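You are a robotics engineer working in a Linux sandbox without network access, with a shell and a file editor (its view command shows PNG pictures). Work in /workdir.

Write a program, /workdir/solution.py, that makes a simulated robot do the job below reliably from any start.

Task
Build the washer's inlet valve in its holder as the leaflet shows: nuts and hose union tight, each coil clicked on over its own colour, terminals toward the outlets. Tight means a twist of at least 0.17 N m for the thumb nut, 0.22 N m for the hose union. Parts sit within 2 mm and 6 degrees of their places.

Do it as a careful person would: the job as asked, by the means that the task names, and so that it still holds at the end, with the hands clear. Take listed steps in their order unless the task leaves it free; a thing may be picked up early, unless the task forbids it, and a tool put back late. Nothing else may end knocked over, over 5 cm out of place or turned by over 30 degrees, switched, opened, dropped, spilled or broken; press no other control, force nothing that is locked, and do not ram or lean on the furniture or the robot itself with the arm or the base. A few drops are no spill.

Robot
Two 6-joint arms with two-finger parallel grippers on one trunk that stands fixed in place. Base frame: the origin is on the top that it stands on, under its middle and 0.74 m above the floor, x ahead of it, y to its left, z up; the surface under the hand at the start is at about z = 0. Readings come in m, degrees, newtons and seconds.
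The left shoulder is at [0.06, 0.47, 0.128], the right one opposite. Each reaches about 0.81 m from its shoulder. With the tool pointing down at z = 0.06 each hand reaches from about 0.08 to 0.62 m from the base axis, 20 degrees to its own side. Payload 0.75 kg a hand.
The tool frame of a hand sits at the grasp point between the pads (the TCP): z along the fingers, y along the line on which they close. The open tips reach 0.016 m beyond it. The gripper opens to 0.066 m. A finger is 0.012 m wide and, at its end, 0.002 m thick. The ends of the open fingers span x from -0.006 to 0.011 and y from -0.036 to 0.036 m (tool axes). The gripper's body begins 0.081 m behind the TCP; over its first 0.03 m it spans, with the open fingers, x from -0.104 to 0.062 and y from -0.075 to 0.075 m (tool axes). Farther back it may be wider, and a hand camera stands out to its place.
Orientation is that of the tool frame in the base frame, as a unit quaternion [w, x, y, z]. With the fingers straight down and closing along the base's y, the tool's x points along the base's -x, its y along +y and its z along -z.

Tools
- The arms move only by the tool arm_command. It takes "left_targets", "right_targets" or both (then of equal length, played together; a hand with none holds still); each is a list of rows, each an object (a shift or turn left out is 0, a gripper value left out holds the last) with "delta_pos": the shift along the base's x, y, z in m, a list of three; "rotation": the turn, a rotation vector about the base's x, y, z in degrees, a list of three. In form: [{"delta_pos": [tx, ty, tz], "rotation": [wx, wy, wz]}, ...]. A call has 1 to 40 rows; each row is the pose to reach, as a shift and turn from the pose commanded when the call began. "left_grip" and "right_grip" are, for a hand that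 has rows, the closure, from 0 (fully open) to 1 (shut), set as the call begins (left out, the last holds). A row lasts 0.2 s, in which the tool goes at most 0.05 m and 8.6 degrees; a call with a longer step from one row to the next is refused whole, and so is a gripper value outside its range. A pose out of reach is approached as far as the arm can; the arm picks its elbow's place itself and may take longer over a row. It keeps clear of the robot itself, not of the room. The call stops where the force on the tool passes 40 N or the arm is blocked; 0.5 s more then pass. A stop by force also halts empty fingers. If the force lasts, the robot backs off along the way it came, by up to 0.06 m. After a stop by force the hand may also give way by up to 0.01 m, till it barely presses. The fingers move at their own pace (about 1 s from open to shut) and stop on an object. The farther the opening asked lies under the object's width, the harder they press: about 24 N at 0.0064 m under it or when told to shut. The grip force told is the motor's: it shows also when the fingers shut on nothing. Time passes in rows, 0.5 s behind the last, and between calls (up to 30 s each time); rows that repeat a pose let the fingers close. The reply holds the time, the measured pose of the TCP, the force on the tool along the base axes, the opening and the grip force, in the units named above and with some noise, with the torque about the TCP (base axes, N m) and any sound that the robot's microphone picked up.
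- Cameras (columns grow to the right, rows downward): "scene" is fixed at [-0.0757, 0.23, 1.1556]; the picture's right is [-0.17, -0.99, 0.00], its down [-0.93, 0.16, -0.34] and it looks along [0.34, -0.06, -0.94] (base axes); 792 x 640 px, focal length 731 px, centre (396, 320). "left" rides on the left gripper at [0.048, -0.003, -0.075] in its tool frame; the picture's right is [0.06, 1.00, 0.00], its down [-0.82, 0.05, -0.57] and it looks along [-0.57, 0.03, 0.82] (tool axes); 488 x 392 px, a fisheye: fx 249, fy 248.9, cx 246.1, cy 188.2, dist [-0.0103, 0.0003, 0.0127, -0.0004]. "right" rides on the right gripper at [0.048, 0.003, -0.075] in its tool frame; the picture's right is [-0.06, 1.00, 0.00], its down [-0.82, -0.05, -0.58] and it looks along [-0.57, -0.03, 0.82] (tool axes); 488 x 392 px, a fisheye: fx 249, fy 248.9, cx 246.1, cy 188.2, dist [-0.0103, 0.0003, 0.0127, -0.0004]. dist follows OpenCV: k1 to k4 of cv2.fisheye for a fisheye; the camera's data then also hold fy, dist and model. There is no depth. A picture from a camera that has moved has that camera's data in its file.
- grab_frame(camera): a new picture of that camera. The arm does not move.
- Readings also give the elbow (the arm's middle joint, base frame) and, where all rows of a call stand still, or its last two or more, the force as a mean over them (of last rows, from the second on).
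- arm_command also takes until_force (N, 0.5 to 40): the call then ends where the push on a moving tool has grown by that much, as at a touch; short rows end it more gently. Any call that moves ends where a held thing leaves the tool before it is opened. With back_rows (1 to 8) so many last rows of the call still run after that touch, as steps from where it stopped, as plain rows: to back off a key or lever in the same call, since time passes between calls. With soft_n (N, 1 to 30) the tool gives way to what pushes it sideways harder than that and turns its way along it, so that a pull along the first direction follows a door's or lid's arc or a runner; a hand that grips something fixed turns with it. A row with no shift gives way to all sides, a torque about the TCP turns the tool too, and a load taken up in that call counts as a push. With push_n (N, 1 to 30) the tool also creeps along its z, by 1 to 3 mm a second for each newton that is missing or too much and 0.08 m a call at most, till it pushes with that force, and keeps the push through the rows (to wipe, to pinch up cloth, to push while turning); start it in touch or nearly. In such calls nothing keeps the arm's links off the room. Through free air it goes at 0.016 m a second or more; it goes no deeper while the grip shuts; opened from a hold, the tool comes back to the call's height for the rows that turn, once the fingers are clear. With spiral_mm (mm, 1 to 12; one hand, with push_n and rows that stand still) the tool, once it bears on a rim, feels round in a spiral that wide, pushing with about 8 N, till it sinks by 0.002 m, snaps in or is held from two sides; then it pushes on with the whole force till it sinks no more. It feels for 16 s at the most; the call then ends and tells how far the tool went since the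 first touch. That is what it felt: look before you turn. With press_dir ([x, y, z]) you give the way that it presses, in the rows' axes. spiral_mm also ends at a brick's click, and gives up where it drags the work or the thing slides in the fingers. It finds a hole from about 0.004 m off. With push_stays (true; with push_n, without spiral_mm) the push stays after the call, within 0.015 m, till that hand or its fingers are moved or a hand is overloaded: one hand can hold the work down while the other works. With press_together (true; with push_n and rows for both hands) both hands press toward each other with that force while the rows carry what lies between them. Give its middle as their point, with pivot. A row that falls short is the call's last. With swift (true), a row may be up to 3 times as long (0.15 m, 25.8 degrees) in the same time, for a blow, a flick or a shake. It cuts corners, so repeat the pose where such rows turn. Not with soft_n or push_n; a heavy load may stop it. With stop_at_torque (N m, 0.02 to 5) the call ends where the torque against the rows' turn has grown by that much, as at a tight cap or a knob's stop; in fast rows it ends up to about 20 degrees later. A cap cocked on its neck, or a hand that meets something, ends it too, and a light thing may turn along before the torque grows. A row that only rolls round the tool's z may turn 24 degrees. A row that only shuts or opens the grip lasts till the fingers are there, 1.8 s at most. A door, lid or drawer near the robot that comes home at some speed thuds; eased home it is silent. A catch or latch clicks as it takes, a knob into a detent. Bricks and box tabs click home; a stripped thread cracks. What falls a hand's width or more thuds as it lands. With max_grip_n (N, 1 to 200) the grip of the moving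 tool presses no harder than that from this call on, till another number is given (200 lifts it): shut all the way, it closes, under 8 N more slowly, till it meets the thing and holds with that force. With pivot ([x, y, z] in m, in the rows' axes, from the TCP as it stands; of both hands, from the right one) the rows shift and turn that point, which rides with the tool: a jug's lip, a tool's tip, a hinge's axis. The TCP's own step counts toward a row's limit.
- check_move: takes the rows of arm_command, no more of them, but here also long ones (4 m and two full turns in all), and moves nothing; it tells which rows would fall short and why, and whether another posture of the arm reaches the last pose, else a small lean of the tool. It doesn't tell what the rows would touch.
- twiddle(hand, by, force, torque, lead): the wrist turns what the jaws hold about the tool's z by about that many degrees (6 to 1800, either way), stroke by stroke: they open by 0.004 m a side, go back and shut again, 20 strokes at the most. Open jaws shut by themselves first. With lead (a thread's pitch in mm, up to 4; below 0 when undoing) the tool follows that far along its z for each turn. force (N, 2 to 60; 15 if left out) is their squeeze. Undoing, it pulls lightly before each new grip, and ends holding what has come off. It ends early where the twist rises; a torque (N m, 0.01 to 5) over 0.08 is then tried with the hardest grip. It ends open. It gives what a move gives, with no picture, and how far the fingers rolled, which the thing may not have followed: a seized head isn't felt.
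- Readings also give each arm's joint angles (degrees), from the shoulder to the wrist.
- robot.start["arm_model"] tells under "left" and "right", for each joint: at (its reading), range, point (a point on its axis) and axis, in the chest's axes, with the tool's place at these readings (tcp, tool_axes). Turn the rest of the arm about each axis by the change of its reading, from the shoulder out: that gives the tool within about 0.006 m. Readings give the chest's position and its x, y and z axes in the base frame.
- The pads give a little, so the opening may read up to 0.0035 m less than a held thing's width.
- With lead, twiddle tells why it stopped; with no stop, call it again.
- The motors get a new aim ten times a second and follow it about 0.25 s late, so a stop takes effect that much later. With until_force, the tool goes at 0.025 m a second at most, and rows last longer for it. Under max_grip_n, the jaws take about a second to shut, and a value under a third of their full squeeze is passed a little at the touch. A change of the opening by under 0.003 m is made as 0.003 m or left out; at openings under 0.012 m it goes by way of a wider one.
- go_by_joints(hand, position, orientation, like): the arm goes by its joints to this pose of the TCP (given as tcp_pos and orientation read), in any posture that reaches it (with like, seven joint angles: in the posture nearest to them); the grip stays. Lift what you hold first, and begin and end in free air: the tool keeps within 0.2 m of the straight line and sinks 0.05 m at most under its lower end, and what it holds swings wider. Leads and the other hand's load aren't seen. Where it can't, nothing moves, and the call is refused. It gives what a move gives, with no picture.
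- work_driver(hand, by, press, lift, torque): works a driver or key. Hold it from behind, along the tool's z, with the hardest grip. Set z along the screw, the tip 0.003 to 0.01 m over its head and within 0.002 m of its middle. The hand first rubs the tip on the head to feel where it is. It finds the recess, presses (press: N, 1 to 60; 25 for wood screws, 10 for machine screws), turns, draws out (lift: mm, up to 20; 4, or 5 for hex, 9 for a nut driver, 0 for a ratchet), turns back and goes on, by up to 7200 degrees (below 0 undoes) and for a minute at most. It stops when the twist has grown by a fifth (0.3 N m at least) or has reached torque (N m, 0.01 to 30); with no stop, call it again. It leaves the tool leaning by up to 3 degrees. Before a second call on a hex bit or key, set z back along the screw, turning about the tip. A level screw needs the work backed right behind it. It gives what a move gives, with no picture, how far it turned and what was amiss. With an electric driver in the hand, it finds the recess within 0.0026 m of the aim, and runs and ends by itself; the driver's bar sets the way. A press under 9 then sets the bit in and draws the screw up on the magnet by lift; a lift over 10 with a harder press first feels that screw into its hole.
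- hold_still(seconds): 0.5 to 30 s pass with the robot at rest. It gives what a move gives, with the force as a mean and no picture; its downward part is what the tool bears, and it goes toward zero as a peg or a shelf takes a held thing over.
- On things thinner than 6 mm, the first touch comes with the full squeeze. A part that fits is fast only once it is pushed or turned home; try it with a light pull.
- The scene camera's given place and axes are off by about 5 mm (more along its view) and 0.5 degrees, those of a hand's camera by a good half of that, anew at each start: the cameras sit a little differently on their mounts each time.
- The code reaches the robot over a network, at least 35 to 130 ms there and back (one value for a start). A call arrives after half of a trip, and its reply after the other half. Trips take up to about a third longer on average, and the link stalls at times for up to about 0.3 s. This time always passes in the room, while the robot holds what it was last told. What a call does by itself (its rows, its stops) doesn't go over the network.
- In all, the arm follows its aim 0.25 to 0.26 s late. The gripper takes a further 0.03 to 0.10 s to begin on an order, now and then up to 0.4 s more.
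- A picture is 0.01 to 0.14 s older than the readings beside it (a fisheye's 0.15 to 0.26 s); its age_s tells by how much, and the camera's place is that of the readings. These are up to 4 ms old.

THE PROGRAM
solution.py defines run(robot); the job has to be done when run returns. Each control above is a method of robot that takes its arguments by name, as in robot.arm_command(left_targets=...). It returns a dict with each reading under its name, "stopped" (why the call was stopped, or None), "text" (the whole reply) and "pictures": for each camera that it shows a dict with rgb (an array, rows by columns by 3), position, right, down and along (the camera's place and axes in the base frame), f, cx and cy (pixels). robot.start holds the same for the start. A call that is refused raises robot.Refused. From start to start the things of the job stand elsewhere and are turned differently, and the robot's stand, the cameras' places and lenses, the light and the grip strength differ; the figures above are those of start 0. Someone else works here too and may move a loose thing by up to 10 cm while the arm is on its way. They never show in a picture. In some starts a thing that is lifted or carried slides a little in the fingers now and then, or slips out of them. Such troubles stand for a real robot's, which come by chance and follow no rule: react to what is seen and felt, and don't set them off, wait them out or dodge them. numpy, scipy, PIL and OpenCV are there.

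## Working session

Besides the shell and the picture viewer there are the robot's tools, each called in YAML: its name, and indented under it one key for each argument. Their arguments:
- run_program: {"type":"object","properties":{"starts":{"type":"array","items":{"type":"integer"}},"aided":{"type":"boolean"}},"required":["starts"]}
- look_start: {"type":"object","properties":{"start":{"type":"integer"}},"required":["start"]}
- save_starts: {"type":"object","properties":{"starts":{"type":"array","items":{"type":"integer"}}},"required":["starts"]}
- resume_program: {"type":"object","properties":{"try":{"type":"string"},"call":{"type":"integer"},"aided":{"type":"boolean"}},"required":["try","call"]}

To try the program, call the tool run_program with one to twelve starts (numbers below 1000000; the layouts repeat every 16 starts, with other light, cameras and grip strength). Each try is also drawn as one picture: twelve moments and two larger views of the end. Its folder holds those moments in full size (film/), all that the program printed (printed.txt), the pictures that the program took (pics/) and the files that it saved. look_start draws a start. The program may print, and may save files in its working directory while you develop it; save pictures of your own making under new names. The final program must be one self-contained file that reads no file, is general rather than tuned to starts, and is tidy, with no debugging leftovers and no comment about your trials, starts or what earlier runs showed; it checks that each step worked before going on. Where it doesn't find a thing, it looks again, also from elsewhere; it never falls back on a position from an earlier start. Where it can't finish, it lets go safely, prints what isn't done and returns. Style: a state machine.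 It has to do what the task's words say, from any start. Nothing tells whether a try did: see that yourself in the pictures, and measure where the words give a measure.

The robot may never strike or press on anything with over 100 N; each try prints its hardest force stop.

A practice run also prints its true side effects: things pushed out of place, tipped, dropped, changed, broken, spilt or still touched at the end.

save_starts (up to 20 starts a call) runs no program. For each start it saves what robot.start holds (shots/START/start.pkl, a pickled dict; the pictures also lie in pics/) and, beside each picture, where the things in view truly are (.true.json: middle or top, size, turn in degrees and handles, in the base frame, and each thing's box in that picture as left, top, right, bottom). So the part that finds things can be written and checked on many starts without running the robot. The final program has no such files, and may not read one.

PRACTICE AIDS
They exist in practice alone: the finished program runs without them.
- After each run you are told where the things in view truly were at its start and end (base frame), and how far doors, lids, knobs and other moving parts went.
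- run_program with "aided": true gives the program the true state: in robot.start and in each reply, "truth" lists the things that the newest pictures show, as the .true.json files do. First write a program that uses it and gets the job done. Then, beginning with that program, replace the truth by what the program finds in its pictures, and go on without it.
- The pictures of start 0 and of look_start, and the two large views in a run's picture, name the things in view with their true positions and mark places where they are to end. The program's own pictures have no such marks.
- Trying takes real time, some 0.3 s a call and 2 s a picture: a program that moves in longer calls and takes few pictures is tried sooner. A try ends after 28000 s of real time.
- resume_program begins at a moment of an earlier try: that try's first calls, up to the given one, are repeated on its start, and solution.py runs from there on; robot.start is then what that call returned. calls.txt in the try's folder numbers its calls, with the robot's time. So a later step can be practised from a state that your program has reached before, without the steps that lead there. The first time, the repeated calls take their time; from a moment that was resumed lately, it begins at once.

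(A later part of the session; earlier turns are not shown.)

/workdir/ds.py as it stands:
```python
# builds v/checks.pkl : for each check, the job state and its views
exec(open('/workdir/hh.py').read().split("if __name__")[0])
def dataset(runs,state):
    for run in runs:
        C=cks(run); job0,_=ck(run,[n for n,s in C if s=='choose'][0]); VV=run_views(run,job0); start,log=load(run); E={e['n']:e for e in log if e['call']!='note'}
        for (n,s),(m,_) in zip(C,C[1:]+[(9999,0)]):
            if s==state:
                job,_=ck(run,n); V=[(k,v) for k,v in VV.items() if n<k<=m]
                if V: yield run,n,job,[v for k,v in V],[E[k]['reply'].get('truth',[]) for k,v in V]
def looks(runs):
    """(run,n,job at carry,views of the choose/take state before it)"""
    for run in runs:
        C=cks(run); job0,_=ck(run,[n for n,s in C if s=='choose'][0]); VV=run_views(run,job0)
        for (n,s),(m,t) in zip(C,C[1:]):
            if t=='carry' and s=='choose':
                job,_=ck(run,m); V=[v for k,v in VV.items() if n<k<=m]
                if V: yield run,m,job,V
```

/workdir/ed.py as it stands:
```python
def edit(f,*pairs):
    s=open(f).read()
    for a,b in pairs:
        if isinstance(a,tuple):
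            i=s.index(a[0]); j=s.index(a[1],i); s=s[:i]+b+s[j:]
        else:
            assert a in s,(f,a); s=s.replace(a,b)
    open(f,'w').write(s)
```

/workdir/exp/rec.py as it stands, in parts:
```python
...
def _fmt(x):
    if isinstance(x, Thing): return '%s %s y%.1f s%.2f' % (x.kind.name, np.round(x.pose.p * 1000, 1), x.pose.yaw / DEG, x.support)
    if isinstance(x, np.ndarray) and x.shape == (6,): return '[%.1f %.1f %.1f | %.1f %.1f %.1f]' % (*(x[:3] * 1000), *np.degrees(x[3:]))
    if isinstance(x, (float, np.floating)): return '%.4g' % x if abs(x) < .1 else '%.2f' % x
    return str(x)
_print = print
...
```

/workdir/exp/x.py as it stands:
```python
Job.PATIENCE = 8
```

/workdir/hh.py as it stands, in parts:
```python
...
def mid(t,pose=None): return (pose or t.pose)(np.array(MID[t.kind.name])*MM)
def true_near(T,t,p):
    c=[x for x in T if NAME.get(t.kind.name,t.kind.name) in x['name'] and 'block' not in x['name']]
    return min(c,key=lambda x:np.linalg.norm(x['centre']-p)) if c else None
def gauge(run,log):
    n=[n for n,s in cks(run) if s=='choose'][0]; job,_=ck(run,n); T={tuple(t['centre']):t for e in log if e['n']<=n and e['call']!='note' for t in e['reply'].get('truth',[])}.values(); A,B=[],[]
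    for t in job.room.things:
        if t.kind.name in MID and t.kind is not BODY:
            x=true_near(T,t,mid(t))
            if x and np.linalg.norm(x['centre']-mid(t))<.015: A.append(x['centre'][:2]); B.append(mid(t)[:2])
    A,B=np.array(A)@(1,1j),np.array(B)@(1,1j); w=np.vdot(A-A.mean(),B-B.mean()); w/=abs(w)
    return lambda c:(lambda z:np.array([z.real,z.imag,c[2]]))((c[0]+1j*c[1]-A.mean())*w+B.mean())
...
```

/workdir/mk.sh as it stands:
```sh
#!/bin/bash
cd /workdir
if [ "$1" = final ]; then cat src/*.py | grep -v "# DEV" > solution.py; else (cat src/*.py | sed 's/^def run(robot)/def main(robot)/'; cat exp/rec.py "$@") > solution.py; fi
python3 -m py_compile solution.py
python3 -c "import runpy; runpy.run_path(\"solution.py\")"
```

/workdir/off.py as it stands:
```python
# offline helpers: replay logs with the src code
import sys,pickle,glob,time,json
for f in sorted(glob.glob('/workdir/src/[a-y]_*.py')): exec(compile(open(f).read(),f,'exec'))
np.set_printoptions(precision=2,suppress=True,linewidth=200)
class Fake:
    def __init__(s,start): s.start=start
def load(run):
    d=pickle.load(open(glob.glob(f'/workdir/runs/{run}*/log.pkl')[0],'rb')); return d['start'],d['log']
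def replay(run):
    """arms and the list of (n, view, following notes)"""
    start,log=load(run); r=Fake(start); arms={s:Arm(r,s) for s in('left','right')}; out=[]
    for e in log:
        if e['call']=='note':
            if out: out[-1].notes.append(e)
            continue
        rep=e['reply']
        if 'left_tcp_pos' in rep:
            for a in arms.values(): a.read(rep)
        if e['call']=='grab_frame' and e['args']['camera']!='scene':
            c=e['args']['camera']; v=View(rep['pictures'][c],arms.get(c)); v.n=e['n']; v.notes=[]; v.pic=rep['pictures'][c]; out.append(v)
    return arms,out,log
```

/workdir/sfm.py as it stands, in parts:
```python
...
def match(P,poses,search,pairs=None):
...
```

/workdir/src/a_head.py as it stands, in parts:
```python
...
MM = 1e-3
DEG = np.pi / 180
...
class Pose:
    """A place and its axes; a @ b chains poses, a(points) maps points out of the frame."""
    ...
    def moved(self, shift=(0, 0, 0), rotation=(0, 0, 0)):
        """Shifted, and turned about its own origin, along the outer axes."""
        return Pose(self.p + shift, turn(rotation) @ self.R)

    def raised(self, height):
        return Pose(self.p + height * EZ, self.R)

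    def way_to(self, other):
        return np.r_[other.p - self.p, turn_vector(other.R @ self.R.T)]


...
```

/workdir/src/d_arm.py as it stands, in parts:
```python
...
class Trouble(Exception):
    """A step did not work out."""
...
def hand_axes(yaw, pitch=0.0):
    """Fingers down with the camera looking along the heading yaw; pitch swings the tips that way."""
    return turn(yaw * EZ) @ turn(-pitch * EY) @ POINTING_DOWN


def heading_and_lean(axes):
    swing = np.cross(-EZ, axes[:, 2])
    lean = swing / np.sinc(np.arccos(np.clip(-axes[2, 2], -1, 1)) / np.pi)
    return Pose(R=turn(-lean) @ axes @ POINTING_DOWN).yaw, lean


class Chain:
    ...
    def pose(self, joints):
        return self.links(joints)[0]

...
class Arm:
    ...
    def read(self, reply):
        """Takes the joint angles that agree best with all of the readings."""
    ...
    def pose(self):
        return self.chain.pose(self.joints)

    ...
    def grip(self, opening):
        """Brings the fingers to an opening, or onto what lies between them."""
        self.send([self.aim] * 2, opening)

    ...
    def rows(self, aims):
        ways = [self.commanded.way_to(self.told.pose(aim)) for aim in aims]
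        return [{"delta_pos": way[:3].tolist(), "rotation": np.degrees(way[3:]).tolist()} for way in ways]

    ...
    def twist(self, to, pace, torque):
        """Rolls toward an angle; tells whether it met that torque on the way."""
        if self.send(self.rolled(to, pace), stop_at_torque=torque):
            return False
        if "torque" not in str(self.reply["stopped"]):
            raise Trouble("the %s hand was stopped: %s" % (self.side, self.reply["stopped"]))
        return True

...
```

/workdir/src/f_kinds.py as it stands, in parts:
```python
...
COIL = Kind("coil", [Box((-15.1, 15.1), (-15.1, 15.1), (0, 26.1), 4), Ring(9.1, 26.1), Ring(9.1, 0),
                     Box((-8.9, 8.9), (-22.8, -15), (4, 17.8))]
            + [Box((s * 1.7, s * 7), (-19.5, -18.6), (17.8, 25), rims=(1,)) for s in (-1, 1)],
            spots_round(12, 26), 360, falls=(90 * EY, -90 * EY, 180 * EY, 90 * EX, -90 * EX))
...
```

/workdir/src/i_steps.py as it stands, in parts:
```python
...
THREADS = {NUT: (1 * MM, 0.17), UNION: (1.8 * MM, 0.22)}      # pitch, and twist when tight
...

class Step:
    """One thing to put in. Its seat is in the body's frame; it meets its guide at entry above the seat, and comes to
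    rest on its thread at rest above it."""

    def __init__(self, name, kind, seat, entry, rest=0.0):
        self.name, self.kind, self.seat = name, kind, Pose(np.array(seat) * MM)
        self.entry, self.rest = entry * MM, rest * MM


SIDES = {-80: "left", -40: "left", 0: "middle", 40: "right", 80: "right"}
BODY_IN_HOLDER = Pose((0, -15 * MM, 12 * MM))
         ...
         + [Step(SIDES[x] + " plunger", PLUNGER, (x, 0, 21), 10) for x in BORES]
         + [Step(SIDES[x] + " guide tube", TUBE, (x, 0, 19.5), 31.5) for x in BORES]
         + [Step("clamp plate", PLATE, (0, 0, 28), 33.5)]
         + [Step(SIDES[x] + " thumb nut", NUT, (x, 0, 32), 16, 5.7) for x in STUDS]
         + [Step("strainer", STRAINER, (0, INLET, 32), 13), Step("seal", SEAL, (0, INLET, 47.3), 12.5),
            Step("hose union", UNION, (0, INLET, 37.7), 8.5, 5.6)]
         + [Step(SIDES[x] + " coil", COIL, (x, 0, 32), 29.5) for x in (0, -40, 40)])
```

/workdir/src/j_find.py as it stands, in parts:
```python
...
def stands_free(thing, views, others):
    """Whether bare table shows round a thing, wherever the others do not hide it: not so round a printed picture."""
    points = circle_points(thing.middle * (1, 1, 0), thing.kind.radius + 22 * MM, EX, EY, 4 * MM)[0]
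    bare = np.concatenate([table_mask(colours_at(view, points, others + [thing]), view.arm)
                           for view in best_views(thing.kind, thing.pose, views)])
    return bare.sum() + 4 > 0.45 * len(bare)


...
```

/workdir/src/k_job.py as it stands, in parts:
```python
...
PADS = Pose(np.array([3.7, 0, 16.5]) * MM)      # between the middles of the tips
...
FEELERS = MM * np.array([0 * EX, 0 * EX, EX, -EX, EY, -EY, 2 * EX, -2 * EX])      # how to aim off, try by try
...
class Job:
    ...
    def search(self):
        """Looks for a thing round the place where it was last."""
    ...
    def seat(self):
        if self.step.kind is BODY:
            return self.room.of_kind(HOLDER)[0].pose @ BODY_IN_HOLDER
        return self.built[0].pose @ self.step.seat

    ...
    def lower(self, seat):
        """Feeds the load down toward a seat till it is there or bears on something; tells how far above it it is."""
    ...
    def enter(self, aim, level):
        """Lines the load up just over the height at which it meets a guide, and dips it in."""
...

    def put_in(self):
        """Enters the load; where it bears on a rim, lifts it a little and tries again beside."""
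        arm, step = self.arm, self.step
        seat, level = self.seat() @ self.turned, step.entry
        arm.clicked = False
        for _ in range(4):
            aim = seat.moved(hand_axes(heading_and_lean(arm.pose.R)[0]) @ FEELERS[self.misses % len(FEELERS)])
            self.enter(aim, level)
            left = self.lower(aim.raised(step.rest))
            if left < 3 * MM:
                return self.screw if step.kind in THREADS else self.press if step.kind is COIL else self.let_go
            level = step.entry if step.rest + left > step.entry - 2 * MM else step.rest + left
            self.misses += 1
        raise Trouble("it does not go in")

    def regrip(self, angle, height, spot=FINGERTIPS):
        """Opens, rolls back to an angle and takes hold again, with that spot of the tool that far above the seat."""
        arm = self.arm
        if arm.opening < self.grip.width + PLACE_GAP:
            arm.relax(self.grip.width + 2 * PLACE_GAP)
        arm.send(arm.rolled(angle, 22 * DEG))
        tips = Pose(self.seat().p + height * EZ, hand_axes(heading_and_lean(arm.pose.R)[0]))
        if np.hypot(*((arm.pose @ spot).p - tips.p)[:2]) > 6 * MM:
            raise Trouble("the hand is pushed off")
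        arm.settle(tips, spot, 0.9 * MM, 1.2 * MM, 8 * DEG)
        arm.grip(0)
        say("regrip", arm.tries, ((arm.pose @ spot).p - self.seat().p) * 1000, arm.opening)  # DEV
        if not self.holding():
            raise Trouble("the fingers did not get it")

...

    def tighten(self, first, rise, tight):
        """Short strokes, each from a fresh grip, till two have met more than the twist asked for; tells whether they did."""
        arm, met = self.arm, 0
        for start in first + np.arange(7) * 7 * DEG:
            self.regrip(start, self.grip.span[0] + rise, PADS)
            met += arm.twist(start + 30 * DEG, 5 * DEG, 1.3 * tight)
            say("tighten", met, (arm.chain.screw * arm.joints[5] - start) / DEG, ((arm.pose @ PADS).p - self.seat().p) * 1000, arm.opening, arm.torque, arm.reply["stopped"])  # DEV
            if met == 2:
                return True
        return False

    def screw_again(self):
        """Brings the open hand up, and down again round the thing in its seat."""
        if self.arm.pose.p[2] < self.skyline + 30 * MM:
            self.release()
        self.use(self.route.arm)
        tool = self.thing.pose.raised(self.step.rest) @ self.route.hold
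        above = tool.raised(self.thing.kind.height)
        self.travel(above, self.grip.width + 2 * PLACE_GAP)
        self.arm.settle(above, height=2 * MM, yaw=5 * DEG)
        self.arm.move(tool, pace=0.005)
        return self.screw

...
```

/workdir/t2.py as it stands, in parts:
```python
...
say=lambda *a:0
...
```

```bash
cd /workdir && sed -i 's/thing.kind.radius + 22 \* MM, EX/thing.kind.radius + 30 * MM, EX/' src/j_find.py && sed -n '/== left guide/,$p' runs/033_start39/say.txt | grep -v "in hand\|body 0\|regrip\|hover\| dip " | cut -c1-150
```

```text
330/559 == left guide tube left 0.31  r 0.28 0.39 lean 0.00216 0.06901 tilt 0.00216 0.06901
334/568 look guide tube [247.6 267.    0. ] y-60.0 s0.60 [0.1 0.1 0.0 | -0.0 0.0 -0.0]
338/572 gripped 0 0.016 31.60 0.56 True [0.3 0.0 0.0 | -0.0 -0.0 0.0] [0.0 -0.0 -1.2 | 0.0 -0.8 -0.0]
355/600 down [-0.8 -0.9 -0.6 | 0.2 -0.1 0.1] [-0.3, 2.3, 5.2]
361/607 covered [2.0199999809265137]
361/607 == middle guide tube left 0.32  r 0.24 0.43 lean 0.003978 0.0691 tilt 0.003978 0.0691
364/613 look guide tube [255.1 335.    0.1] y-30.0 s0.65 [0.2 0.2 0.1 | -0.0 -0.0 -0.0]
370/620 gripped 2 0.0163 32.30 0.59 True [0.1 0.2 0.0 | -0.0 -0.0 -0.0] [-0.0 -0.0 -0.8 | 0.1 -0.9 0.0]
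386/645 down [2.5 -6.7 10.2 | -1.2 -0.8 -0.1] [-1.3, 2.0, 7.1]
397/661 down [0.9 -3.0 0.7 | -0.7 -0.3 0.2] [-1.2, 1.8, 1.3]
403/668 covered [2.069999933242798]
403/668 == right guide tube left 0.49  r 0.20 0.46 lean 0.01833 0.06752 tilt 0.01833 0.06752
406/675 look guide tube [248.5 415.8   0. ] y-15.0 s0.65 [-0.1 0.6 0.0 | -0.0 -0.0 -0.0]
412/681 gripped 2 0.0156 32.40 0.61 True [0.3 -0.1 0.0 | -0.0 0.0 -0.0] [0.0 -0.0 -0.7 | 0.1 -0.5 -0.0]
430/713 down [0.0 -0.6 -0.3 | 0.2 -0.1 0.0] [-2.0, 5.2, 1.8]
436/720 covered [1.9299999475479126]
436/720 == clamp plate right 2.92  r 0.52 0.58 lean 15.03 15.00 tilt 0.06229 0.06657
440/731 look clamp plate [ 489.  -178.2   14.5] y92.4 s0.82 [-0.2 -0.4 0.3 | 0.0 -0.0 -0.1]
444/735 gripped 0 0.0316 32.10 0.79 True [-0.3 -0.2 0.0 | -0.0 -0.0 -0.1] [0.0 0.0 -0.0 | 0.0 0.0 -0.0]
458/760 down [-0.1 0.5 0.4 | 0.2 -0.1 0.0] [-0.9, -2.7, 2.8]
464/767 placed 0.60 0.57 [-0.3 -0.6 0.7 | 0.2 0.2 0.2] [1.78 1.35 1.08]
464/767 == left thumb nut right 2.28 relay r 0.61 0.48 lean 15.01 15.00 tilt 0.005876 2.259e-06
467/776 look thumb nut [454.3  -0.8   0.1] y45.0 s0.75 [0.1 0.3 -0.0 | 0.0 -0.0 0.0]
467/776 flipped 0.39
471/780 gripped 0 0.0206 32.40 0.71 True [-0.2 0.0 -0.0 | 0.0 -0.0 0.0] [-0.4 -0.0 0.6 | -0.0 -1.1 0.0]
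480/796 down [-0.7 2.1 -0.1 | 0.4 -0.2 0.4] [0.0, -0.7, 7.3]
485/803 relayed thumb nut [149.6  -0.9  -0. ] y60.5 s0.78 [-0.4 1.1 -0.0 | 0.0 -0.0 -0.0]
485/803 == left thumb nut left 1.53  r 0.48 0.35 lean 0.003561 0.06772 tilt 0.003561 0.06772
489/815 look thumb nut [149.7  -1.3  -0.1] y-44.5 s0.68 [0.1 -0.4 -0.0 | -0.0 -0.0 -0.0]
489/815 flipped 0.35
497/824 gripped 4 0.0206 32.20 0.67 True [0.5 0.1 -0.0 | -0.0 -0.0 -0.0] [-0.5 0.0 0.4 | 0.0 -1.2 0.0]
507/841 down [0.9 -0.4 0.1 | 0.1 0.1 -0.2] [-0.7, 1.5, 5.7]
517/855 stroke False -319.48 [0.25 0.17 8.26] 0.0207 [-0.05, -0.14, 0.02]
525/871 stroke False -319.68 [ 1.96 -0.95  7.06] 0.0202 [-0.08, -0.15, 0.03]
533/887 stroke False -319.28 [0.25 0.46 4.86] 0.0207 [-0.07, -0.12, 0.06]
540/906 stroke False -319.50 [0.19 0.67 4.25] 0.0207 [0.03, -0.05, 0.04]
546/919 stroke False -319.31 [0.68 0.27 3.45] 0.0202 [-0.06, -0.14, 0.1]
552/936 stroke False -319.33 [0.8  0.18 2.59] 0.0207 [-0.06, -0.18, 0.06]
558/949 stroke True -278.01 [0.87 0.36 2.18] 0.0202 [0.03, 0.14, -0.16]
565/960 tighten 1 11.38 [0.68 1.08 1.87] 0.0206 [0.05, 0.1, -0.13] stopped in row 5 (left hand): the torque grew by the amount asked; the commanded po
572/967 tighten 2 4.49 [0.51 1.16 1.84] 0.0206 [0.06, 0.11, -0.1] stopped in row 3 (left hand): the torque grew by the amount asked; the commanded pos
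578/975 placed 0.33 0.75 [0.2 1.2 1.2 | 0.3 1.4 -0.0] [1.1  0.61 0.13]
578/975 == right thumb nut right 2.70 relay r 0.59 0.48 lean 15.01 15.00 tilt 0.009884 0
582/992 look thumb nut [477.  -55.5   0.1] y165.0 s0.69 [-0.1 -0.5 -0.1 | 0.0 0.0 0.0]
582/992 flipped 0.45
590/1001 gripped 4 0.0206 32.30 0.61 True [-0.1 -0.1 -0.0 | 0.0 0.0 0.0] [-0.3 -0.0 0.3 | -0.0 -0.4 -0.0]
599/1018 down [0.4 -1.1 0.1 | -0.4 -0.0 0.1] [-1.3, -6.5, 4.3]
604/1024 relayed thumb nut [150.9  -3.6  -0. ] y120.5 s0.84 [0.9 -1.6 -0.0 | 0.0 0.0 -0.0]
604/1024 == right thumb nut right 1.61  r 0.48 0.50 lean 0.002798 0.07037 tilt 0.002798 0.07037
607/1032 look thumb nut [150.7  -3.4  -0. ] y45.5 s0.76 [-0.1 0.2 -0.0 | 0.0 -0.0 -0.0]
607/1032 flipped 0.42
614/1040 gripped 3 0.0206 31.90 0.71 True [0.1 0.4 0.0 | 0.0 -0.0 -0.0] [-0.2 0.0 -0.0 | 0.0 -0.8 0.0]
628/1062 down [0.2 1.2 0.3 | 0.4 -0.1 0.0] [-0.3, 1.8, 9.8]
639/1077 stroke False 319.57 [0.78 0.49 8.75] 0.0207 [-0.14, 0.14, -0.01]
648/1094 stroke False 319.20 [ 0.07 -0.73  7.11] 0.0204 [0.13, 0.03, 0.05]
663/1118 stroke False 319.10 [-0.31 -0.86  6.26] 0.0207 [0.19, -0.16, 0.03]
679/1144 stroke False 319.32 [0.   1.28 3.13] 0.0207 [0.03, -0.01, 0.07]
691/1164 stroke False 319.88 [0.33 0.06 5.45] 0.0204 [-0.08, -0.04, 0.01]
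698/1179 stroke False 319.19 [-0.25 -0.84  5.02] 0.0207 [0.13, -0.18, 0.06]
710/1199 stroke True 257.10 [0.38 1.03 3.84] 0.0202 [0.12, -0.06, -0.11]
721/1215 tighten 1 25.49 [-1.12 -0.32  2.82] 0.0206 [0.08, -0.04, -0.12] stopped in row 7 (right hand): the torque grew by the amount asked; the comma
728/1224 tighten 2 18.59 [-0.69  0.12  2.84] 0.0206 [0.13, -0.09, -0.11] stopped in row 6 (right hand): the torque grew by the amount asked; the comma
734/1231 placed 0.75 0.67 [-0.1 -0.0 -0.0 | -1.1 -1.7 0.0] [2.22 1.45 0.51]
734/1231 == strainer left 1.84  r 0.13 0.45 lean 15.00 15.04 tilt 0.008198 0.06881
738/1247 look strainer [111.3 354.2   0.1] y-60.0 s0.51 [0.7 0.0 -0.0 | -0.0 -0.0 -0.0]
743/1252 gripped 1 0.0109 32.50 0.53 True [0.1 -0.0 -0.0 | -0.0 -0.0 -0.0] [-0.3 0.0 0.1 | 0.0 -0.8 -0.0]
753/1269 down [0.8 -1.9 0.4 | -0.1 -0.1 0.4] [-2.7, 4.6, 0.3]
759/1276 placed 0.32 0.62 [0.8 -0.9 1.6 | 1.4 0.3 0.0] [0.35 0.54 1.12]
759/1276 == seal right 2.63 relay r 0.31 0.48 lean 0.0009437 1.207e-06 tilt 0.0009437 1.207e-06
763/1287 look seal [ 165.8 -176.6   21.8] y60.0 s0.75 [-0.6 0.9 -0.2 | -0.0 0.0 -0.0]
768/1292 gripped 1 0.0228 9.10 0.27 False [0.2 0.4 0.0 | 0.0 -0.0 0.0] [-0.3 0.0 -0.5 | 0.0 -2.0 0.0]
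775/1306 down [-0.4 0.5 -0.3 | 0.0 -0.0 0.6] [-0.8, 3.1, 4.0]
780/1313 relayed seal [148.2  -1.1  -0. ] y135.5 s0.78 [-1.8 0.9 -0.0 | -0.0 -0.0 0.0]
780/1313 == seal left 1.96  r 0.48 0.45 lean 0.001124 0.06913 tilt 0.001124 0.06913
784/1327 look seal [148.6  -1.3  -0.1] y-134.5 s0.71 [0.4 -0.2 -0.0 | 0.0 -0.0 0.0]
790/1334 gripped 2 0.0213 1.40 0.63 True [-0.1 -0.2 -0.0 | 0.0 -0.0 -0.0] [-0.1 0.0 0.3 | -0.0 -0.1 0.0]
802/1355 down [1.0 -1.0 -0.1 | -0.2 -0.1 0.2] [-4.0, 5.3, 4.3]
808/1362 placed 0.70 0.70 [-0.2 0.4 2.3 | 0.6 -0.9 0.0] [1.9  0.61 0.24]
808/1362 == hose union right 0.44 relay r 0.47 0.49 lean 0.04061 1.909e-06 tilt 0.04061 1.909e-06
812/1373 look hose union [ 359.1 -103.     0.2] y30.0 s0.69 [-0.1 0.3 0.2 | -0.0 0.0 0.0]
818/1380 gripped 2 0.0345 31.80 0.56 True [0.0 0.2 0.1 | -0.0 -0.0 0.0] [0.1 0.1 -0.6 | 0.1 -0.4 0.0]
827/1396 down [0.9 1.0 0.1 | 0.3 -0.4 0.5] [0.2, -1.3, 6.6]
832/1403 relayed hose union [139.1  10.6   0.1] y60.2 s0.69 [1.1 0.6 0.1 | -0.0 0.0 0.0]
832/1403 == hose union left 0.41  r 0.47 0.46 lean 0.01913 0.06935 tilt 0.01913 0.06935
836/1415 look hose union [138.9  11.    0.3] y-44.8 s0.57 [-0.2 0.4 0.2 | -0.0 0.0 -0.0]
841/1421 gripped 1 0.0343 31.80 0.56 True [0.2 0.1 0.0 | 0.0 -0.0 0.0] [-0.0 0.0 -0.1 | 0.0 -0.2 -0.0]
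853/1439 down [0.5 -0.0 0.5 | -0.0 -0.2 -0.1] [-3.8, 6.1, 4.2]
866/1457 stroke False -319.29 [0.03 0.5  8.06] 0.0347 [-0.13, -0.14, 0.03]
872/1471 stroke False -319.19 [0.52 0.15 5.98] 0.0338 [0.04, -0.28, 0.09]
884/1492 stroke False -319.39 [-1.19  1.75  5.17] 0.0347 [-0.08, -0.13, 0.03]
892/1506 stroke True -193.17 [-0.2   1.43  4.56] 0.0338 [-0.2, -0.26, -0.29]
898/1514 tighten 1 2.19 [-0.37 -0.58  4.46] 0.0348 [-0.22, 0.02, -0.17] stopped in row 3 (left hand): the torque grew by the amount asked; the command
907/1524 tighten 2 -2.09 [-0.3  -0.02  4.15] 0.0348 [-0.19, 0.02, -0.33] stopped in row 3 (left hand): the torque grew by the amount asked; the comman
913/1531 placed 0.46 0.55 [0.0 0.1 1.3 | -0.2 -0.3 -0.0] [1.02 0.82 0.72]
913/1531 == middle coil right 0.84 relay r 0.43 0.49 lean 0.007836 0 tilt 0.007836 0
917/1543 look coil [ 303.1 -113.9    0.2] y-105.4 s0.86 [-0.1 0.3 0.1 | 0.0 0.0 -0.1]
917/1543 flipped 0.82
921/1547 gripped 0 0.0291 32.00 0.84 True [0.5 0.2 0.0 | 0.0 0.0 -0.1] [0.1 0.0 -0.0 | 0.0 0.2 0.0]
930/1563 down [1.2 1.0 -0.1 | 0.1 -0.2 0.3] [0.3, -0.7, 6.7]
935/1570 relayed coil [139.6  10.6   0. ] y-89.8 s0.85 [1.6 0.6 0.0 | -0.0 -0.0 0.1]
935/1570 == middle coil left 0.68  r 0.47 0.43 lean 0.002474 0.06828 tilt 0.002474 0.06828
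939/1581 look coil [139.5  10.6   0.1] y-89.4 s0.86 [-0.1 0.0 0.1 | -0.0 -0.0 0.4]
939/1581 flipped 0.80
949/1593 gripped 6 0.0294 31.70 0.82 True [0.3 0.4 0.1 | -0.0 -0.0 0.2] [0.1 -0.0 -0.3 | 0.0 -0.1 0.0]
963/1616 down [0.5 -0.2 1.1 | -0.0 -0.0 0.7] [-2.6, 7.5, 5.4]
968/1621 press True [0.5 0.1 0.1 | -0.5 -0.3 1.0]
974/1628 placed 0.79 0.76 [0.1 0.1 0.7 | -0.7 -0.4 0.6] [2.36 1.63 0.38]
974/1628 == left coil right 2.40 relay r 0.31 0.49 lean 0.01123 0 tilt 0.01123 0
978/1637 look coil [ 256.1 -234.6    0. ] y-100.0 s0.86 [0.2 0.3 -0.0 | 0.0 0.0 0.1]
978/1637 flipped 0.83
986/1646 gripped 4 0.0292 32.40 0.85 True [-0.0 0.2 -0.0 | -0.0 -0.0 -0.2] [-0.0 0.0 0.1 | 0.0 -0.0 0.0]
995/1662 down [1.2 -0.4 0.2 | 0.1 -0.2 0.3] [0.6, 2.2, 7.4]
1000/1669 relayed coil [138.7   9.1   0. ] y-89.6 s0.87 [0.7 -0.9 0.0 | 0.0 -0.0 0.1]
1000/1669 == left coil left 2.26  r 0.47 0.39 lean 0.001391 0.06632 tilt 0.001391 0.06632
1004/1680 look coil [138.9   9.3   0.1] y-89.5 s0.87 [0.2 0.2 0.1 | 0.0 0.0 0.0]
1004/1680 flipped 0.82
1009/1685 gripped 1 0.0291 31.90 0.81 True [-0.4 0.3 -0.0 | -0.0 0.0 0.5] [0.0 0.0 0.0 | -0.0 0.1 0.0]
1024/1710 down [0.4 -0.3 1.7 | -0.1 0.0 0.1] [-3.2, 6.2, 9.4]
1029/1715 press True [-0.0 0.4 0.4 | -0.3 0.1 0.1]
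1035/1722 placed 0.73 0.74 [-0.3 0.6 0.2 | 0.3 0.2 0.1] [2.04 0.32 0.24]
1035/1722 == right coil right 2.22  r 0.36 0.54 lean 0.004399 0.0653 tilt 0.004399 0.0653
1039/1730 look coil [ 273.2 -176.6   -0. ] y-93.2 s0.86 [0.0 0.4 -0.1 | 0.0 0.0 -0.3]
1039/1730 flipped 0.81
1045/1737 gripped 2 0.0291 31.80 0.85 True [0.4 0.3 -0.0 | -0.0 0.0 0.4] [0.0 0.0 0.0 | 0.0 0.1 0.0]
1060/1761 down [0.2 0.2 1.8 | 0.2 -0.1 0.5] [0.0, 0.3, 1.1]
1070/1771 press True [0.4 2.2 -0.3 | 1.8 -0.6 0.8]
1076/1778 placed 0.54 0.80 [0.0 0.9 0.3 | -0.9 0.4 0.4] [0.55 1.19 0.4 ]
1076/1778 !! The valve is built.
```

```bash
cd /workdir && cat > tc.py <<'E'
# tc.py RUN n_ck n1 n2 : believed load pose vs seat, call by call, with truth
exec(open('/workdir/ds.py').read())
run=sys.argv[1]; c,n1,n2=map(int,sys.argv[2:5])
start,log=load(run); job,_=ck(run,c); a=job.arm; G=gauge(run,log); seat=job.seat()@job.turned; held=job.held
for e in log:
    if n1<=e['n']<=n2 and e['call']!='note':
        r=e['reply']
        if a.side+'_tcp_pos' in r:
            a.read(r); P=a.pose@held; x=true_near(r.get('truth',[]),job.thing,mid(job.thing,P)); rows=e['args'].get(a.side+'_targets',[])
            _print(e['n'],e['call'][:4],len(rows),(np.array(rows[-1]['delta_pos'])*1000).round(1) if rows else '',_fmt(seat.way_to(P)),a.force,a.opening,'true',x and ((G(x['centre'])-mid(job.thing,seat))*1000).round(1),x and x.get('tilt'),x and x.get('turn_deg',x.get('yaw')),(r['stopped'] or '')[:20])
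E
python3 tc.py 033_start39 374 374 398; python3 - <<'E'
from off import *
start,log=load('033_start39')
for e in log:
    if e['call']!='note' and 500<e['n']<740:
        for t in e['reply'].get('truth',[]):
            if 'nut' in t['name'] and t['centre'][2]>.04 and abs(t['centre'][1])<.02: print(e['n'],{k:v for k,v in t.items() if k in('centre','turn','turned','yaw')},end='; ')
print(t)
E
```

```text
375 arm_ 6 [-0.5  0.7 -6.8] [-0.9 0.1 35.4 | 0.1 -0.0 -0.1] [-1.2, 2.1, -1.0] 0.0163 true [-0.4 -0.2 35.4] 0 -109.0 
376 arm_ 3 [ 1.1 -0.4  0.2] [-0.9 -0.0 35.5 | 0.1 0.0 -0.1] [-1.4, 1.9, -0.6] 0.0163 true [-0.4 -0.2 35.4] 0 -109.0 
377 arm_ 3 [ 0.6 -0.5  0.1] [0.6 0.4 35.5 | 0.0 -0.0 0.1] [-0.7, 1.1, -0.7] 0.0163 true [ 0.6 -0.2 35.4] 0 -109.0 
378 arm_ 3 [-0.2 -0.4  0. ] [0.7 0.1 35.6 | -0.0 -0.0 0.1] [-1.2, 2.5, -0.3] 0.0163 true [ 0.6 -0.2 35.4] 0 -109.0 
379 arm_ 3 [-0.7 -0.6  0.1] [0.6 -0.5 36.0 | -0.1 -0.1 0.1] [-0.5, 1.2, 0.2] 0.0163 true [ 0.6 -0.2 35.4] 0 -109.0 
380 arm_ 5 [ 0.2 -0.  -7.9] [0.9 -1.0 27.8 | 0.6 0.1 -0.0] [0.2, -0.4, -0.5] 0.0163 true [ 0.6 -1.2 27.4] 1 -109.0 
381 arm_ 6 [-0.2 -0.1 -6.9] [0.7 -3.3 20.2 | -0.6 -0.2 0.1] [1.7, -5.4, 1.7] 0.0163 true [ 0.6 -3.2 20.4] 1 -109.0 
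382 arm_ 6 [ 0.1 -0.1 -7.6] [1.0 -2.5 13.5 | -0.5 -0.3 0.1] [0.4, -0.2, -0.6] 0.0163 true [ 0.6 -2.2 13.4] 1 -109.0 
383 arm_ 6 [ 0.1 -0.1 -6.7] [1.4 -4.2 10.9 | -1.2 -0.5 0.0] [0.5, -2.6, 6.7] 0.0163 true [ 1.6 -3.1 10.4] 0 -110.0 
384 arm_ 6 [ 0.  -0.  -2.7] [1.6 -4.4 10.8 | -1.2 -0.7 -0.1] [0.4, 0.3, 8.4] 0.0163 true [ 1.6 -3.1 10.4] 1 -110.0 
385 arm_ 5 [ 0.9 -3.2  3.4] [1.7 -5.2 10.9 | -1.3 -0.7 -0.1] [-1.4, 3.8, 4.8] 0.0163 true [ 1.6 -4.1 11.4] 1 -110.0 
386 arm_ 5 [-0.1  0.3 -3.5] [2.5 -6.7 10.2 | -1.2 -0.8 -0.1] [-1.3, 2.0, 7.1] 0.0163 true [ 1.6 -5.1 10.4] 5 -112.0 
387 arm_ 6 [-0.9  3.1  9.4] [-1.1 -1.4 11.7 | -0.2 0.3 -0.1] [-0.3, -1.3, -1.1] 0.0163 true [-1.4 -0.2 11.4] 6 -112.0 
388 arm_ 3 [ 0.2 -0.4  0.1] [0.5 -2.3 11.6 | -0.2 -0.4 -0.1] [2.2, -3.1, 0.5] 0.0163 true [-0.4 -1.2 11.4] 6 -112.0 
389 arm_ 3 [-0.9  0.4  0.9] [0.2 -2.4 11.7 | -0.2 -0.4 -0.2] [1.7, -2.7, -1.5] 0.0163 true [-0.4 -1.2 11.4] 6 -112.0 
390 arm_ 3 [0.3 1.5 0.3] [0.1 -1.2 11.7 | -0.4 -0.5 0.2] [2.9, -3.4, -1.9] 0.0163 true [-0.4 -0.2 11.4] 6 -112.0 
391 arm_ 3 [ 0.4 -0.3  0.6] [-0.2 -0.5 11.9 | -0.2 -0.4 0.4] [0.8, -0.2, -1.9] 0.0163 true [-0.4  0.8 12.4] 6 -111.0 
392 arm_ 5 [ 0.1  0.6 -6.1] [-0.3 -1.0 10.7 | -0.3 -0.2 0.4] [-0.5, 0.3, -0.1] 0.0163 true [-0.4 -0.2 11.4] 6 -111.0 
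393 arm_ 5 [-0.1  0.3 -3.4] [-0.3 -0.4 6.3 | 0.2 -0.0 0.7] [1.0, -3.1, 1.6] 0.0163 true [-0.4  0.8  6.4] 6 -111.0 
394 arm_ 6 [ 0.9 -0.7 -3.9] [0.4 -1.6 1.8 | -0.4 -0.0 0.0] [0.0, -2.7, -0.3] 0.0163 true [-0.4 -0.2  2.4] 6 -112.0 
395 arm_ 6 [-0.  -0.  -1.3] [0.6 -1.7 0.8 | -0.5 -0.3 0.1] [-0.1, -0.4, -0.5] 0.0163 true [-0.4 -1.2  1.4] 5 -112.0 
396 arm_ 5 [ 0.2 -0.9 -0.9] [0.8 -2.9 0.7 | -0.8 -0.3 0.2] [-0.1, -0.2, -0.2] 0.0163 true [ 0.6 -2.2  1.4] 5 -112.0 
397 arm_ 5 [-0.2  0.3 -3.4] [0.9 -3.0 0.7 | -0.7 -0.3 0.2] [-1.2, 1.8, 1.3] 0.0163 true [ 0.6 -2.2  1.4] 5 -112.0 
398 arm_ 3 [ 0.7 -1.8  7.3] [0.8 -2.7 0.9 | -0.6 -0.2 0.4] [1.4, -2.7, -1.5] 0.0163 true [ 0.6 -1.2  1.4] 5 -111.0 
{'name': 'thumb nut', 'centre': [0.24, 0.16, 0.052], 'size': [0.022, 0.022, 0.015], 'yaw': -136.0, 'tilt': 0, 'foot_top_z': [0.044, 0.059]}
```

```bash
cd /workdir && cat > st.py <<'E'
# st.py RUNGLOB... : per kind, how the entries went
import sys,glob,re,collections
R=collections.defaultdict(list)
for g in sys.argv[1:]:
  for f in sorted(glob.glob('/workdir/runs/%s*/say.txt'%g)):
    cur=None
    for l in open(f):
        w=l.split()
        if w[1]=='==':
            name=re.match(r'(left |middle |right )?(.*?) (left|right) \d',l.split('== ')[1])[2]; cur=[] if 'relay' not in l else None
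            if cur is not None: R[name].append(cur)
        elif w[1]=='down' and cur is not None:
            v=[float(x) for x in re.search(r'\[(.*?) \|',l)[1].split()]; cur.append('%.0f/%.0f'%((v[0]**2+v[1]**2)**.5,v[2]))
for k,v in R.items(): print(k,' '.join('>'.join(c) for c in v if c))
E
python3 st.py 028 030 032 033
```

```text
valve body 1/-1 1/0 1/0 0/0 1/2 1/0 0/0 0/1 1/-0 2/4>1/0
diaphragm 1/-1 1/-1 0/-2 2/-1 1/-0 1/-1 3/-1 0/-1 0/-2 0/-1 1/-2 0/-1 0/-0 1/-1 1/-0 0/-0 1/-0 0/-1 1/-1 1/-1 1/-2 1/-1 1/-0 1/-0 1/0 1/-0 1/-0
plunger 1/0 2/1 2/-1 0/-0 1/-0 1/0 1/-2 2/0 3/0 2/-2 2/-0 1/1 1/-1 1/-1 0/-2 1/-1 2/2 1/-2 2/-2 2/-1 1/-2 1/-2 2/-1 0/-2 0/-3 1/-1 2/-3 1/-1 2/1
guide tube 1/-0 4/1 1/-0 1/-0 3/1 7/11>0/0 2/-0 1/28>2/28>2/28>1/28>2/29>1/29>4/28>3/28>3/28>3/28>3/29>4/28>0/29>4/28>4/29>1/28>1/28>1/28>3/28>1/28>3/28>5/28>3/29>2/28>3/28>2/28>2/28>2/28>3/28>4/28>3/28>1/28>2/28>4/29>2/28>2/29>2/-2 1/-1 0/-0 2/-0 1/-0 6/28>5/28>4/28>5/27>3/27>5/27>7/27>5/11>2/8>0/7>1/6>2/6>2/6>3/6>1/5>2/7>6/9>0/6>1/6>3/8>0/6>1/7>2/6>1/7>3/1 1/6>2/6>3/6>3/6>1/-0 2/0 2/1 0/-0 1/-1 7/10>3/1 1/-0
clamp plate 5/20>1/1 4/34>3/34>1/0 2/32>1/1 1/0
thumb nut 0/-4 1/0 0/0 1/-0 1/0 1/0 1/0
strainer 0/0 1/0 2/0
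seal 1/-0 1/-0
hose union 1/0 0/0
coil 1/-1 1/1 0/2 0/2
```

```bash
cd /workdir && python3 - <<'E'
from ed import edit
edit('src/i_steps.py',
(('class Step:','SIDES ='),'''class Step:
    """One thing to put in. Its seat is in the body's frame; it meets its guides at these heights above the seat, and
    comes to rest on its thread at rest above it."""

    def __init__(self, name, kind, seat, *guides, rest=0.0):
        self.name, self.kind, self.seat = name, kind, Pose(np.array(seat) * MM)
        self.guides, self.entry, self.rest = np.array(guides) * MM, guides[0] * MM, rest * MM


'''),
("(x, 0, 19.5), 31.5)","(x, 0, 19.5), 31.5, 11.5)"),("(0, 0, 28), 33.5)","(0, 0, 28), 33.5, 19.5)"),("16, 5.7)","16, rest=5.7)"),("8.5, 5.6)","8.5, rest=5.6)"))
edit('src/k_job.py',
(('    def put_in(self):','    def regrip('),'''    def put_in(self):
        """Enters the load guide by guide; where it bears on a rim, lifts it a little and tries again beside."""
        arm, step = self.arm, self.step
        seat, level = self.seat() @ self.turned, step.entry
        arm.clicked = False
        for _ in range(3 + len(step.guides)):
            aim = seat.moved(hand_axes(heading_and_lean(arm.pose.R)[0]) @ FEELERS[self.misses % len(FEELERS)])
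            self.enter(aim, level)
            ahead = step.guides[step.guides < level - 5 * MM]
            goal = ahead[0] + 5 * MM if len(ahead) else step.rest
            left = self.lower(aim.raised(goal))
            if left > 3 * MM:
                level = step.entry if goal + left > step.entry - 2 * MM else goal + left
                self.misses += 1
            elif len(ahead):
                level = ahead[0]
            else:
                return self.screw if step.kind in THREADS else self.press if step.kind is COIL else self.let_go
        raise Trouble("it does not go in")

'''),
(('    def tighten(self','    def screw_again('),'''    def tighten(self, first, rise, tight):
        """Short strokes, each from a fresh grip, till they meet more than the twist asked for and get no further;
        tells whether they did."""
        arm, met = self.arm, 0
        for start in first + np.arange(8) * 7 * DEG:
            self.regrip(start, self.grip.span[0] + rise, PADS)
            met += arm.twist(start + 35 * DEG, 5 * DEG, 1.3 * tight)
            say("tighten", met, (arm.chain.screw * arm.joints[5] - start) / DEG, ((arm.pose @ PADS).p - self.seat().p) * 1000, arm.opening, arm.torque)  # DEV
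            if met > (1 if arm.chain.screw * arm.joints[5] - start < 10 * DEG else 3):
                return True
        return False

'''))
E
./mk.sh exp/x.py
```

```text
(no output)
```

run_program:
  starts: [41,54,42,43]
  aided: true

```text
start 41: the program ran to its end; ended at 2255 s after 1287 calls; force stops 0; side effects: none; picture: runs/034_start41/film.png
truly, at the start (base frame, m): valve body middle [0.436, 0.335, 0.024], turned -92.0 degrees; diaphragm middle [0.268, 0.254, 0.008], turned -80.0 degrees; plunger middle [0.161, -0.014, 0.02], turned -99.0 degrees; guide tube middle [0.195, 0.199, 0.021], turned -100.0 degrees; diaphragm middle [0.194, 0.341, 0.008], turned -108.0 degrees; plunger middle [0.155, -0.054, 0.02], turned -99.0 degrees; guide tube middle [0.328, 0.301, 0.021], turned -88.0 degrees; diaphragm middle [0.24, 0.418, 0.008], turned -58.0 degrees; plunger middle [0.149, -0.093, 0.02], turned -99.0 degrees; guide tube middle [0.329, 0.381, 0.021], turned -100.0 degrees; clamp plate middle [0.52, -0.054, 0.016], turned -108.0 degrees; inlet strainer middle [0.215, 0.468, 0.014], turned -73.0 degrees; seal ring middle [0.141, -0.14, 0.025], turned -99.0 degrees; red coil middle [0.224, -0.179, 0.013], turned -63.0 degrees; yellow coil middle [0.342, -0.119, 0.013], turned -103.0 degrees; green coil middle [0.293, -0.193, 0.013], turned -110.0 degrees
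truly, at the end (base frame, m): valve body middle [0.309, 0.079, 0.036], turned -90.0 degrees; guide tube middle [0.29, 0.119, 0.052], turned -68.0 degrees; guide tube middle [0.29, 0.079, 0.052], turned -161.0 degrees; guide tube middle [0.29, 0.04, 0.052], turned -111.0 degrees; clamp plate middle [0.29, 0.08, 0.042], turned -90.0 degrees; red coil middle [0.286, 0.119, 0.057], turned -90.0 degrees; yellow coil middle [0.286, 0.079, 0.057], turned -90.0 degrees; green coil middle [0.286, 0.039, 0.057], turned -89.0 degrees; thumb nut middle [0.289, 0.159, 0.052], turned -61.0 degrees; thumb nut middle [0.29, -0.001, 0.052], turned -69.0 degrees; hose union middle [0.352, 0.08, 0.071], turned 19.0 degrees; leaflet middle [0.624, 0.409, 0.133], turned -87.0 degrees; plunger block middle [0.15, -0.076, 0.013], turned -98.0 degrees
887 seal: it does not go in
931 seal: it does not go in
942 seal: it is not where it was set down
1286 The valve is built.

start 54: the program ran to its end; ended at 2338 s after 1338 calls; force stops 0; side effects: none; picture: runs/034_start54/film.png
truly, at the start (base frame, m): valve body middle [0.367, 0.356, 0.024], turned -92.0 degrees; diaphragm middle [0.135, 0.209, 0.008], turned -64.0 degrees; plunger middle [0.208, -0.162, 0.02], turned -124.0 degrees; guide tube middle [0.139, 0.263, 0.021], turned -97.0 degrees; diaphragm middle [0.204, 0.275, 0.008], turned -65.0 degrees; plunger middle [0.186, -0.195, 0.02], turned -124.0 degrees; guide tube middle [0.267, 0.336, 0.021], turned -100.0 degrees; diaphragm middle [0.276, 0.253, 0.008], turned -74.0 degrees; plunger middle [0.163, -0.228, 0.02], turned -124.0 degrees; guide tube middle [0.251, 0.387, 0.021], turned -93.0 degrees; clamp plate middle [0.528, -0.113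, 0.016], turned -52.0 degrees; inlet strainer middle [0.239, 0.474, 0.014], turned -55.0 degrees; seal ring middle [0.136, -0.267, 0.025], turned -124.0 degrees; red coil middle [0.273, -0.24, 0.013], turned -86.0 degrees; yellow coil middle [0.226, -0.083, 0.013], turned -68.0 degrees; green coil middle [0.304, -0.142, 0.013], turned -81.0 degrees
truly, at the end (base frame, m): valve body middle [0.259, 0.08, 0.036], turned -90.0 degrees; guide tube middle [0.241, 0.08, 0.052], turned -104.0 degrees; guide tube middle [0.24, 0.12, 0.052], turned -116.0 degrees; guide tube middle [0.241, 0.04, 0.052], turned -101.0 degrees; clamp plate middle [0.241, 0.08, 0.042], turned 90.0 degrees; red coil middle [0.236, 0.12, 0.057], turned -90.0 degrees; yellow coil middle [0.236, 0.08, 0.057], turned -90.0 degrees; green coil middle [0.236, 0.04, 0.057], turned -89.0 degrees; thumb nut middle [0.24, 0.16, 0.052], turned -56.0 degrees; thumb nut middle [0.24, 0.0, 0.052], turned -93.0 degrees; hose union middle [0.302, 0.08, 0.071], turned -79.0 degrees; plunger block middle [0.17, -0.218, 0.013], turned -125.0 degrees; leaflet middle [0.584, 0.404, 0.133], turned -84.0 degrees; plate rest middle [0.529, -0.113, 0.007], turned -52.0 degrees
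1001 seal: it does not go in
1052 seal: it does not sit right
1337 The valve is built.

start 42: the program ran to its end; ended at 1915 s after 1076 calls; force stops 0; side effects: none; picture: runs/034_start42/film.png
truly, at the start (base frame, m): valve body middle [0.327, 0.325, 0.024], turned -97.0 degrees; diaphragm middle [0.137, 0.231, 0.008], turned -76.0 degrees; plunger middle [0.113, -0.155, 0.02], turned -64.0 degrees; guide tube middle [0.328, 0.178, 0.021], turned -121.0 degrees; diaphragm middle [0.086, 0.248, 0.008], turned -119.0 degrees; plunger middle [0.13, -0.191, 0.02], turned -64.0 degrees; guide tube middle [0.208, 0.326, 0.021], turned -99.0 degrees; diaphragm middle [0.183, 0.274, 0.008], turned -103.0 degrees; plunger middle [0.148, -0.227, 0.02], turned -64.0 degrees; guide tube middle [0.209, 0.414, 0.021], turned -71.0 degrees; clamp plate middle [0.443, -0.157, 0.016], turned -95.0 degrees; inlet strainer middle [0.025, 0.321, 0.014], turned -54.0 degrees; seal ring middle [0.168, -0.269, 0.025], turned -64.0 degrees; red coil middle [0.248, -0.259, 0.013], turned -76.0 degrees; yellow coil middle [0.337, -0.029, 0.013], turned -120.0 degrees; green coil middle [0.242, -0.146, 0.013], turned -75.0 degrees
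truly, at the end (base frame, m): valve body middle [0.21, 0.081, 0.036], turned -90.0 degrees; guide tube middle [0.191, 0.12, 0.052], turned -174.0 degrees; guide tube middle [0.191, 0.08, 0.052], turned -161.0 degrees; guide tube middle [0.191, 0.041, 0.052], turned -176.0 degrees; clamp plate middle [0.191, 0.081, 0.042], turned -90.0 degrees; red coil middle [0.186, 0.121, 0.057], turned -90.0 degrees; yellow coil middle [0.187, 0.081, 0.057], turned -89.0 degrees; green coil middle [0.187, 0.041, 0.057], turned -89.0 degrees; thumb nut middle [0.19, 0.161, 0.052], turned -61.0 degrees; thumb nut middle [0.191, 0.001, 0.052], turned -43.0 degrees; hose union middle [0.253, 0.081, 0.071], turned -51.0 degrees; plunger block middle [0.141, -0.216, 0.013], turned -64.0 degrees; leaflet middle [0.517, 0.445, 0.133], turned -88.0 degrees; plate rest middle [0.443, -0.157, 0.007], turned -96.0 degrees
1020 right coil: it is no longer where it was
1075 The valve is built.

start 43: the program ran to its end; ended at 1680 s after 945 calls; force stops 0; side effects: none; picture: runs/034_start43/film.png
truly, at the start (base frame, m): valve body middle [0.279, 0.349, 0.024], turned -99.0 degrees; diaphragm middle [0.001, 0.173, 0.008], turned -82.0 degrees; plunger middle [0.009, -0.154, 0.02], turned -82.0 degrees; guide tube middle [0.276, 0.112, 0.021], turned -98.0 degrees; diaphragm middle [0.032, 0.218, 0.008], turned -112.0 degrees; plunger middle [0.015, -0.193, 0.02], turned -82.0 degrees; guide tube middle [0.151, 0.205, 0.021], turned -86.0 degrees; diaphragm middle [0.042, 0.316, 0.008], turned -80.0 degrees; plunger middle [0.02, -0.233, 0.02], turned -82.0 degrees; guide tube middle [0.045, 0.268, 0.021], turned -106.0 degrees; clamp plate middle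 [0.336, -0.268, 0.016], turned -69.0 degrees; inlet strainer middle [0.162, 0.314, 0.014], turned -102.0 degrees; seal ring middle [0.027, -0.279, 0.025], turned -82.0 degrees; red coil middle [0.159, -0.275, 0.013], turned -122.0 degrees; yellow coil middle [0.155, -0.163, 0.013], turned -105.0 degrees; green coil middle [0.092, -0.186, 0.013], turned -83.0 degrees
truly, at the end (base frame, m): valve body middle [0.159, 0.031, 0.036], turned -90.0 degrees; guide tube middle [0.14, 0.031, 0.052], turned -141.0 degrees; guide tube middle [0.14, 0.071, 0.052], turned -102.0 degrees; guide tube middle [0.14, -0.009, 0.052], turned -95.0 degrees; clamp plate middle [0.14, 0.03, 0.042], turned -90.0 degrees; inlet strainer middle [0.202, 0.031, 0.058], turned -116.0 degrees; red coil middle [0.136, 0.07, 0.057], turned -89.0 degrees; yellow coil middle [0.136, 0.03, 0.057], turned -89.0 degrees; green coil middle [0.136, -0.01, 0.057], turned -89.0 degrees; thumb nut middle [0.14, 0.111, 0.052], turned -160.0 degrees; thumb nut middle [0.141, -0.049, 0.052], turned -74.0 degrees; hose union middle [0.202, 0.031, 0.071], turned -58.0 degrees; plate rest middle [0.336, -0.268, 0.007], turned -69.0 degrees; leaflet middle [0.482, 0.401, 0.133], turned -90.0 degrees; plunger block middle [0.018, -0.223, 0.013], turned -82.0 degrees
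944 The valve is built.
```

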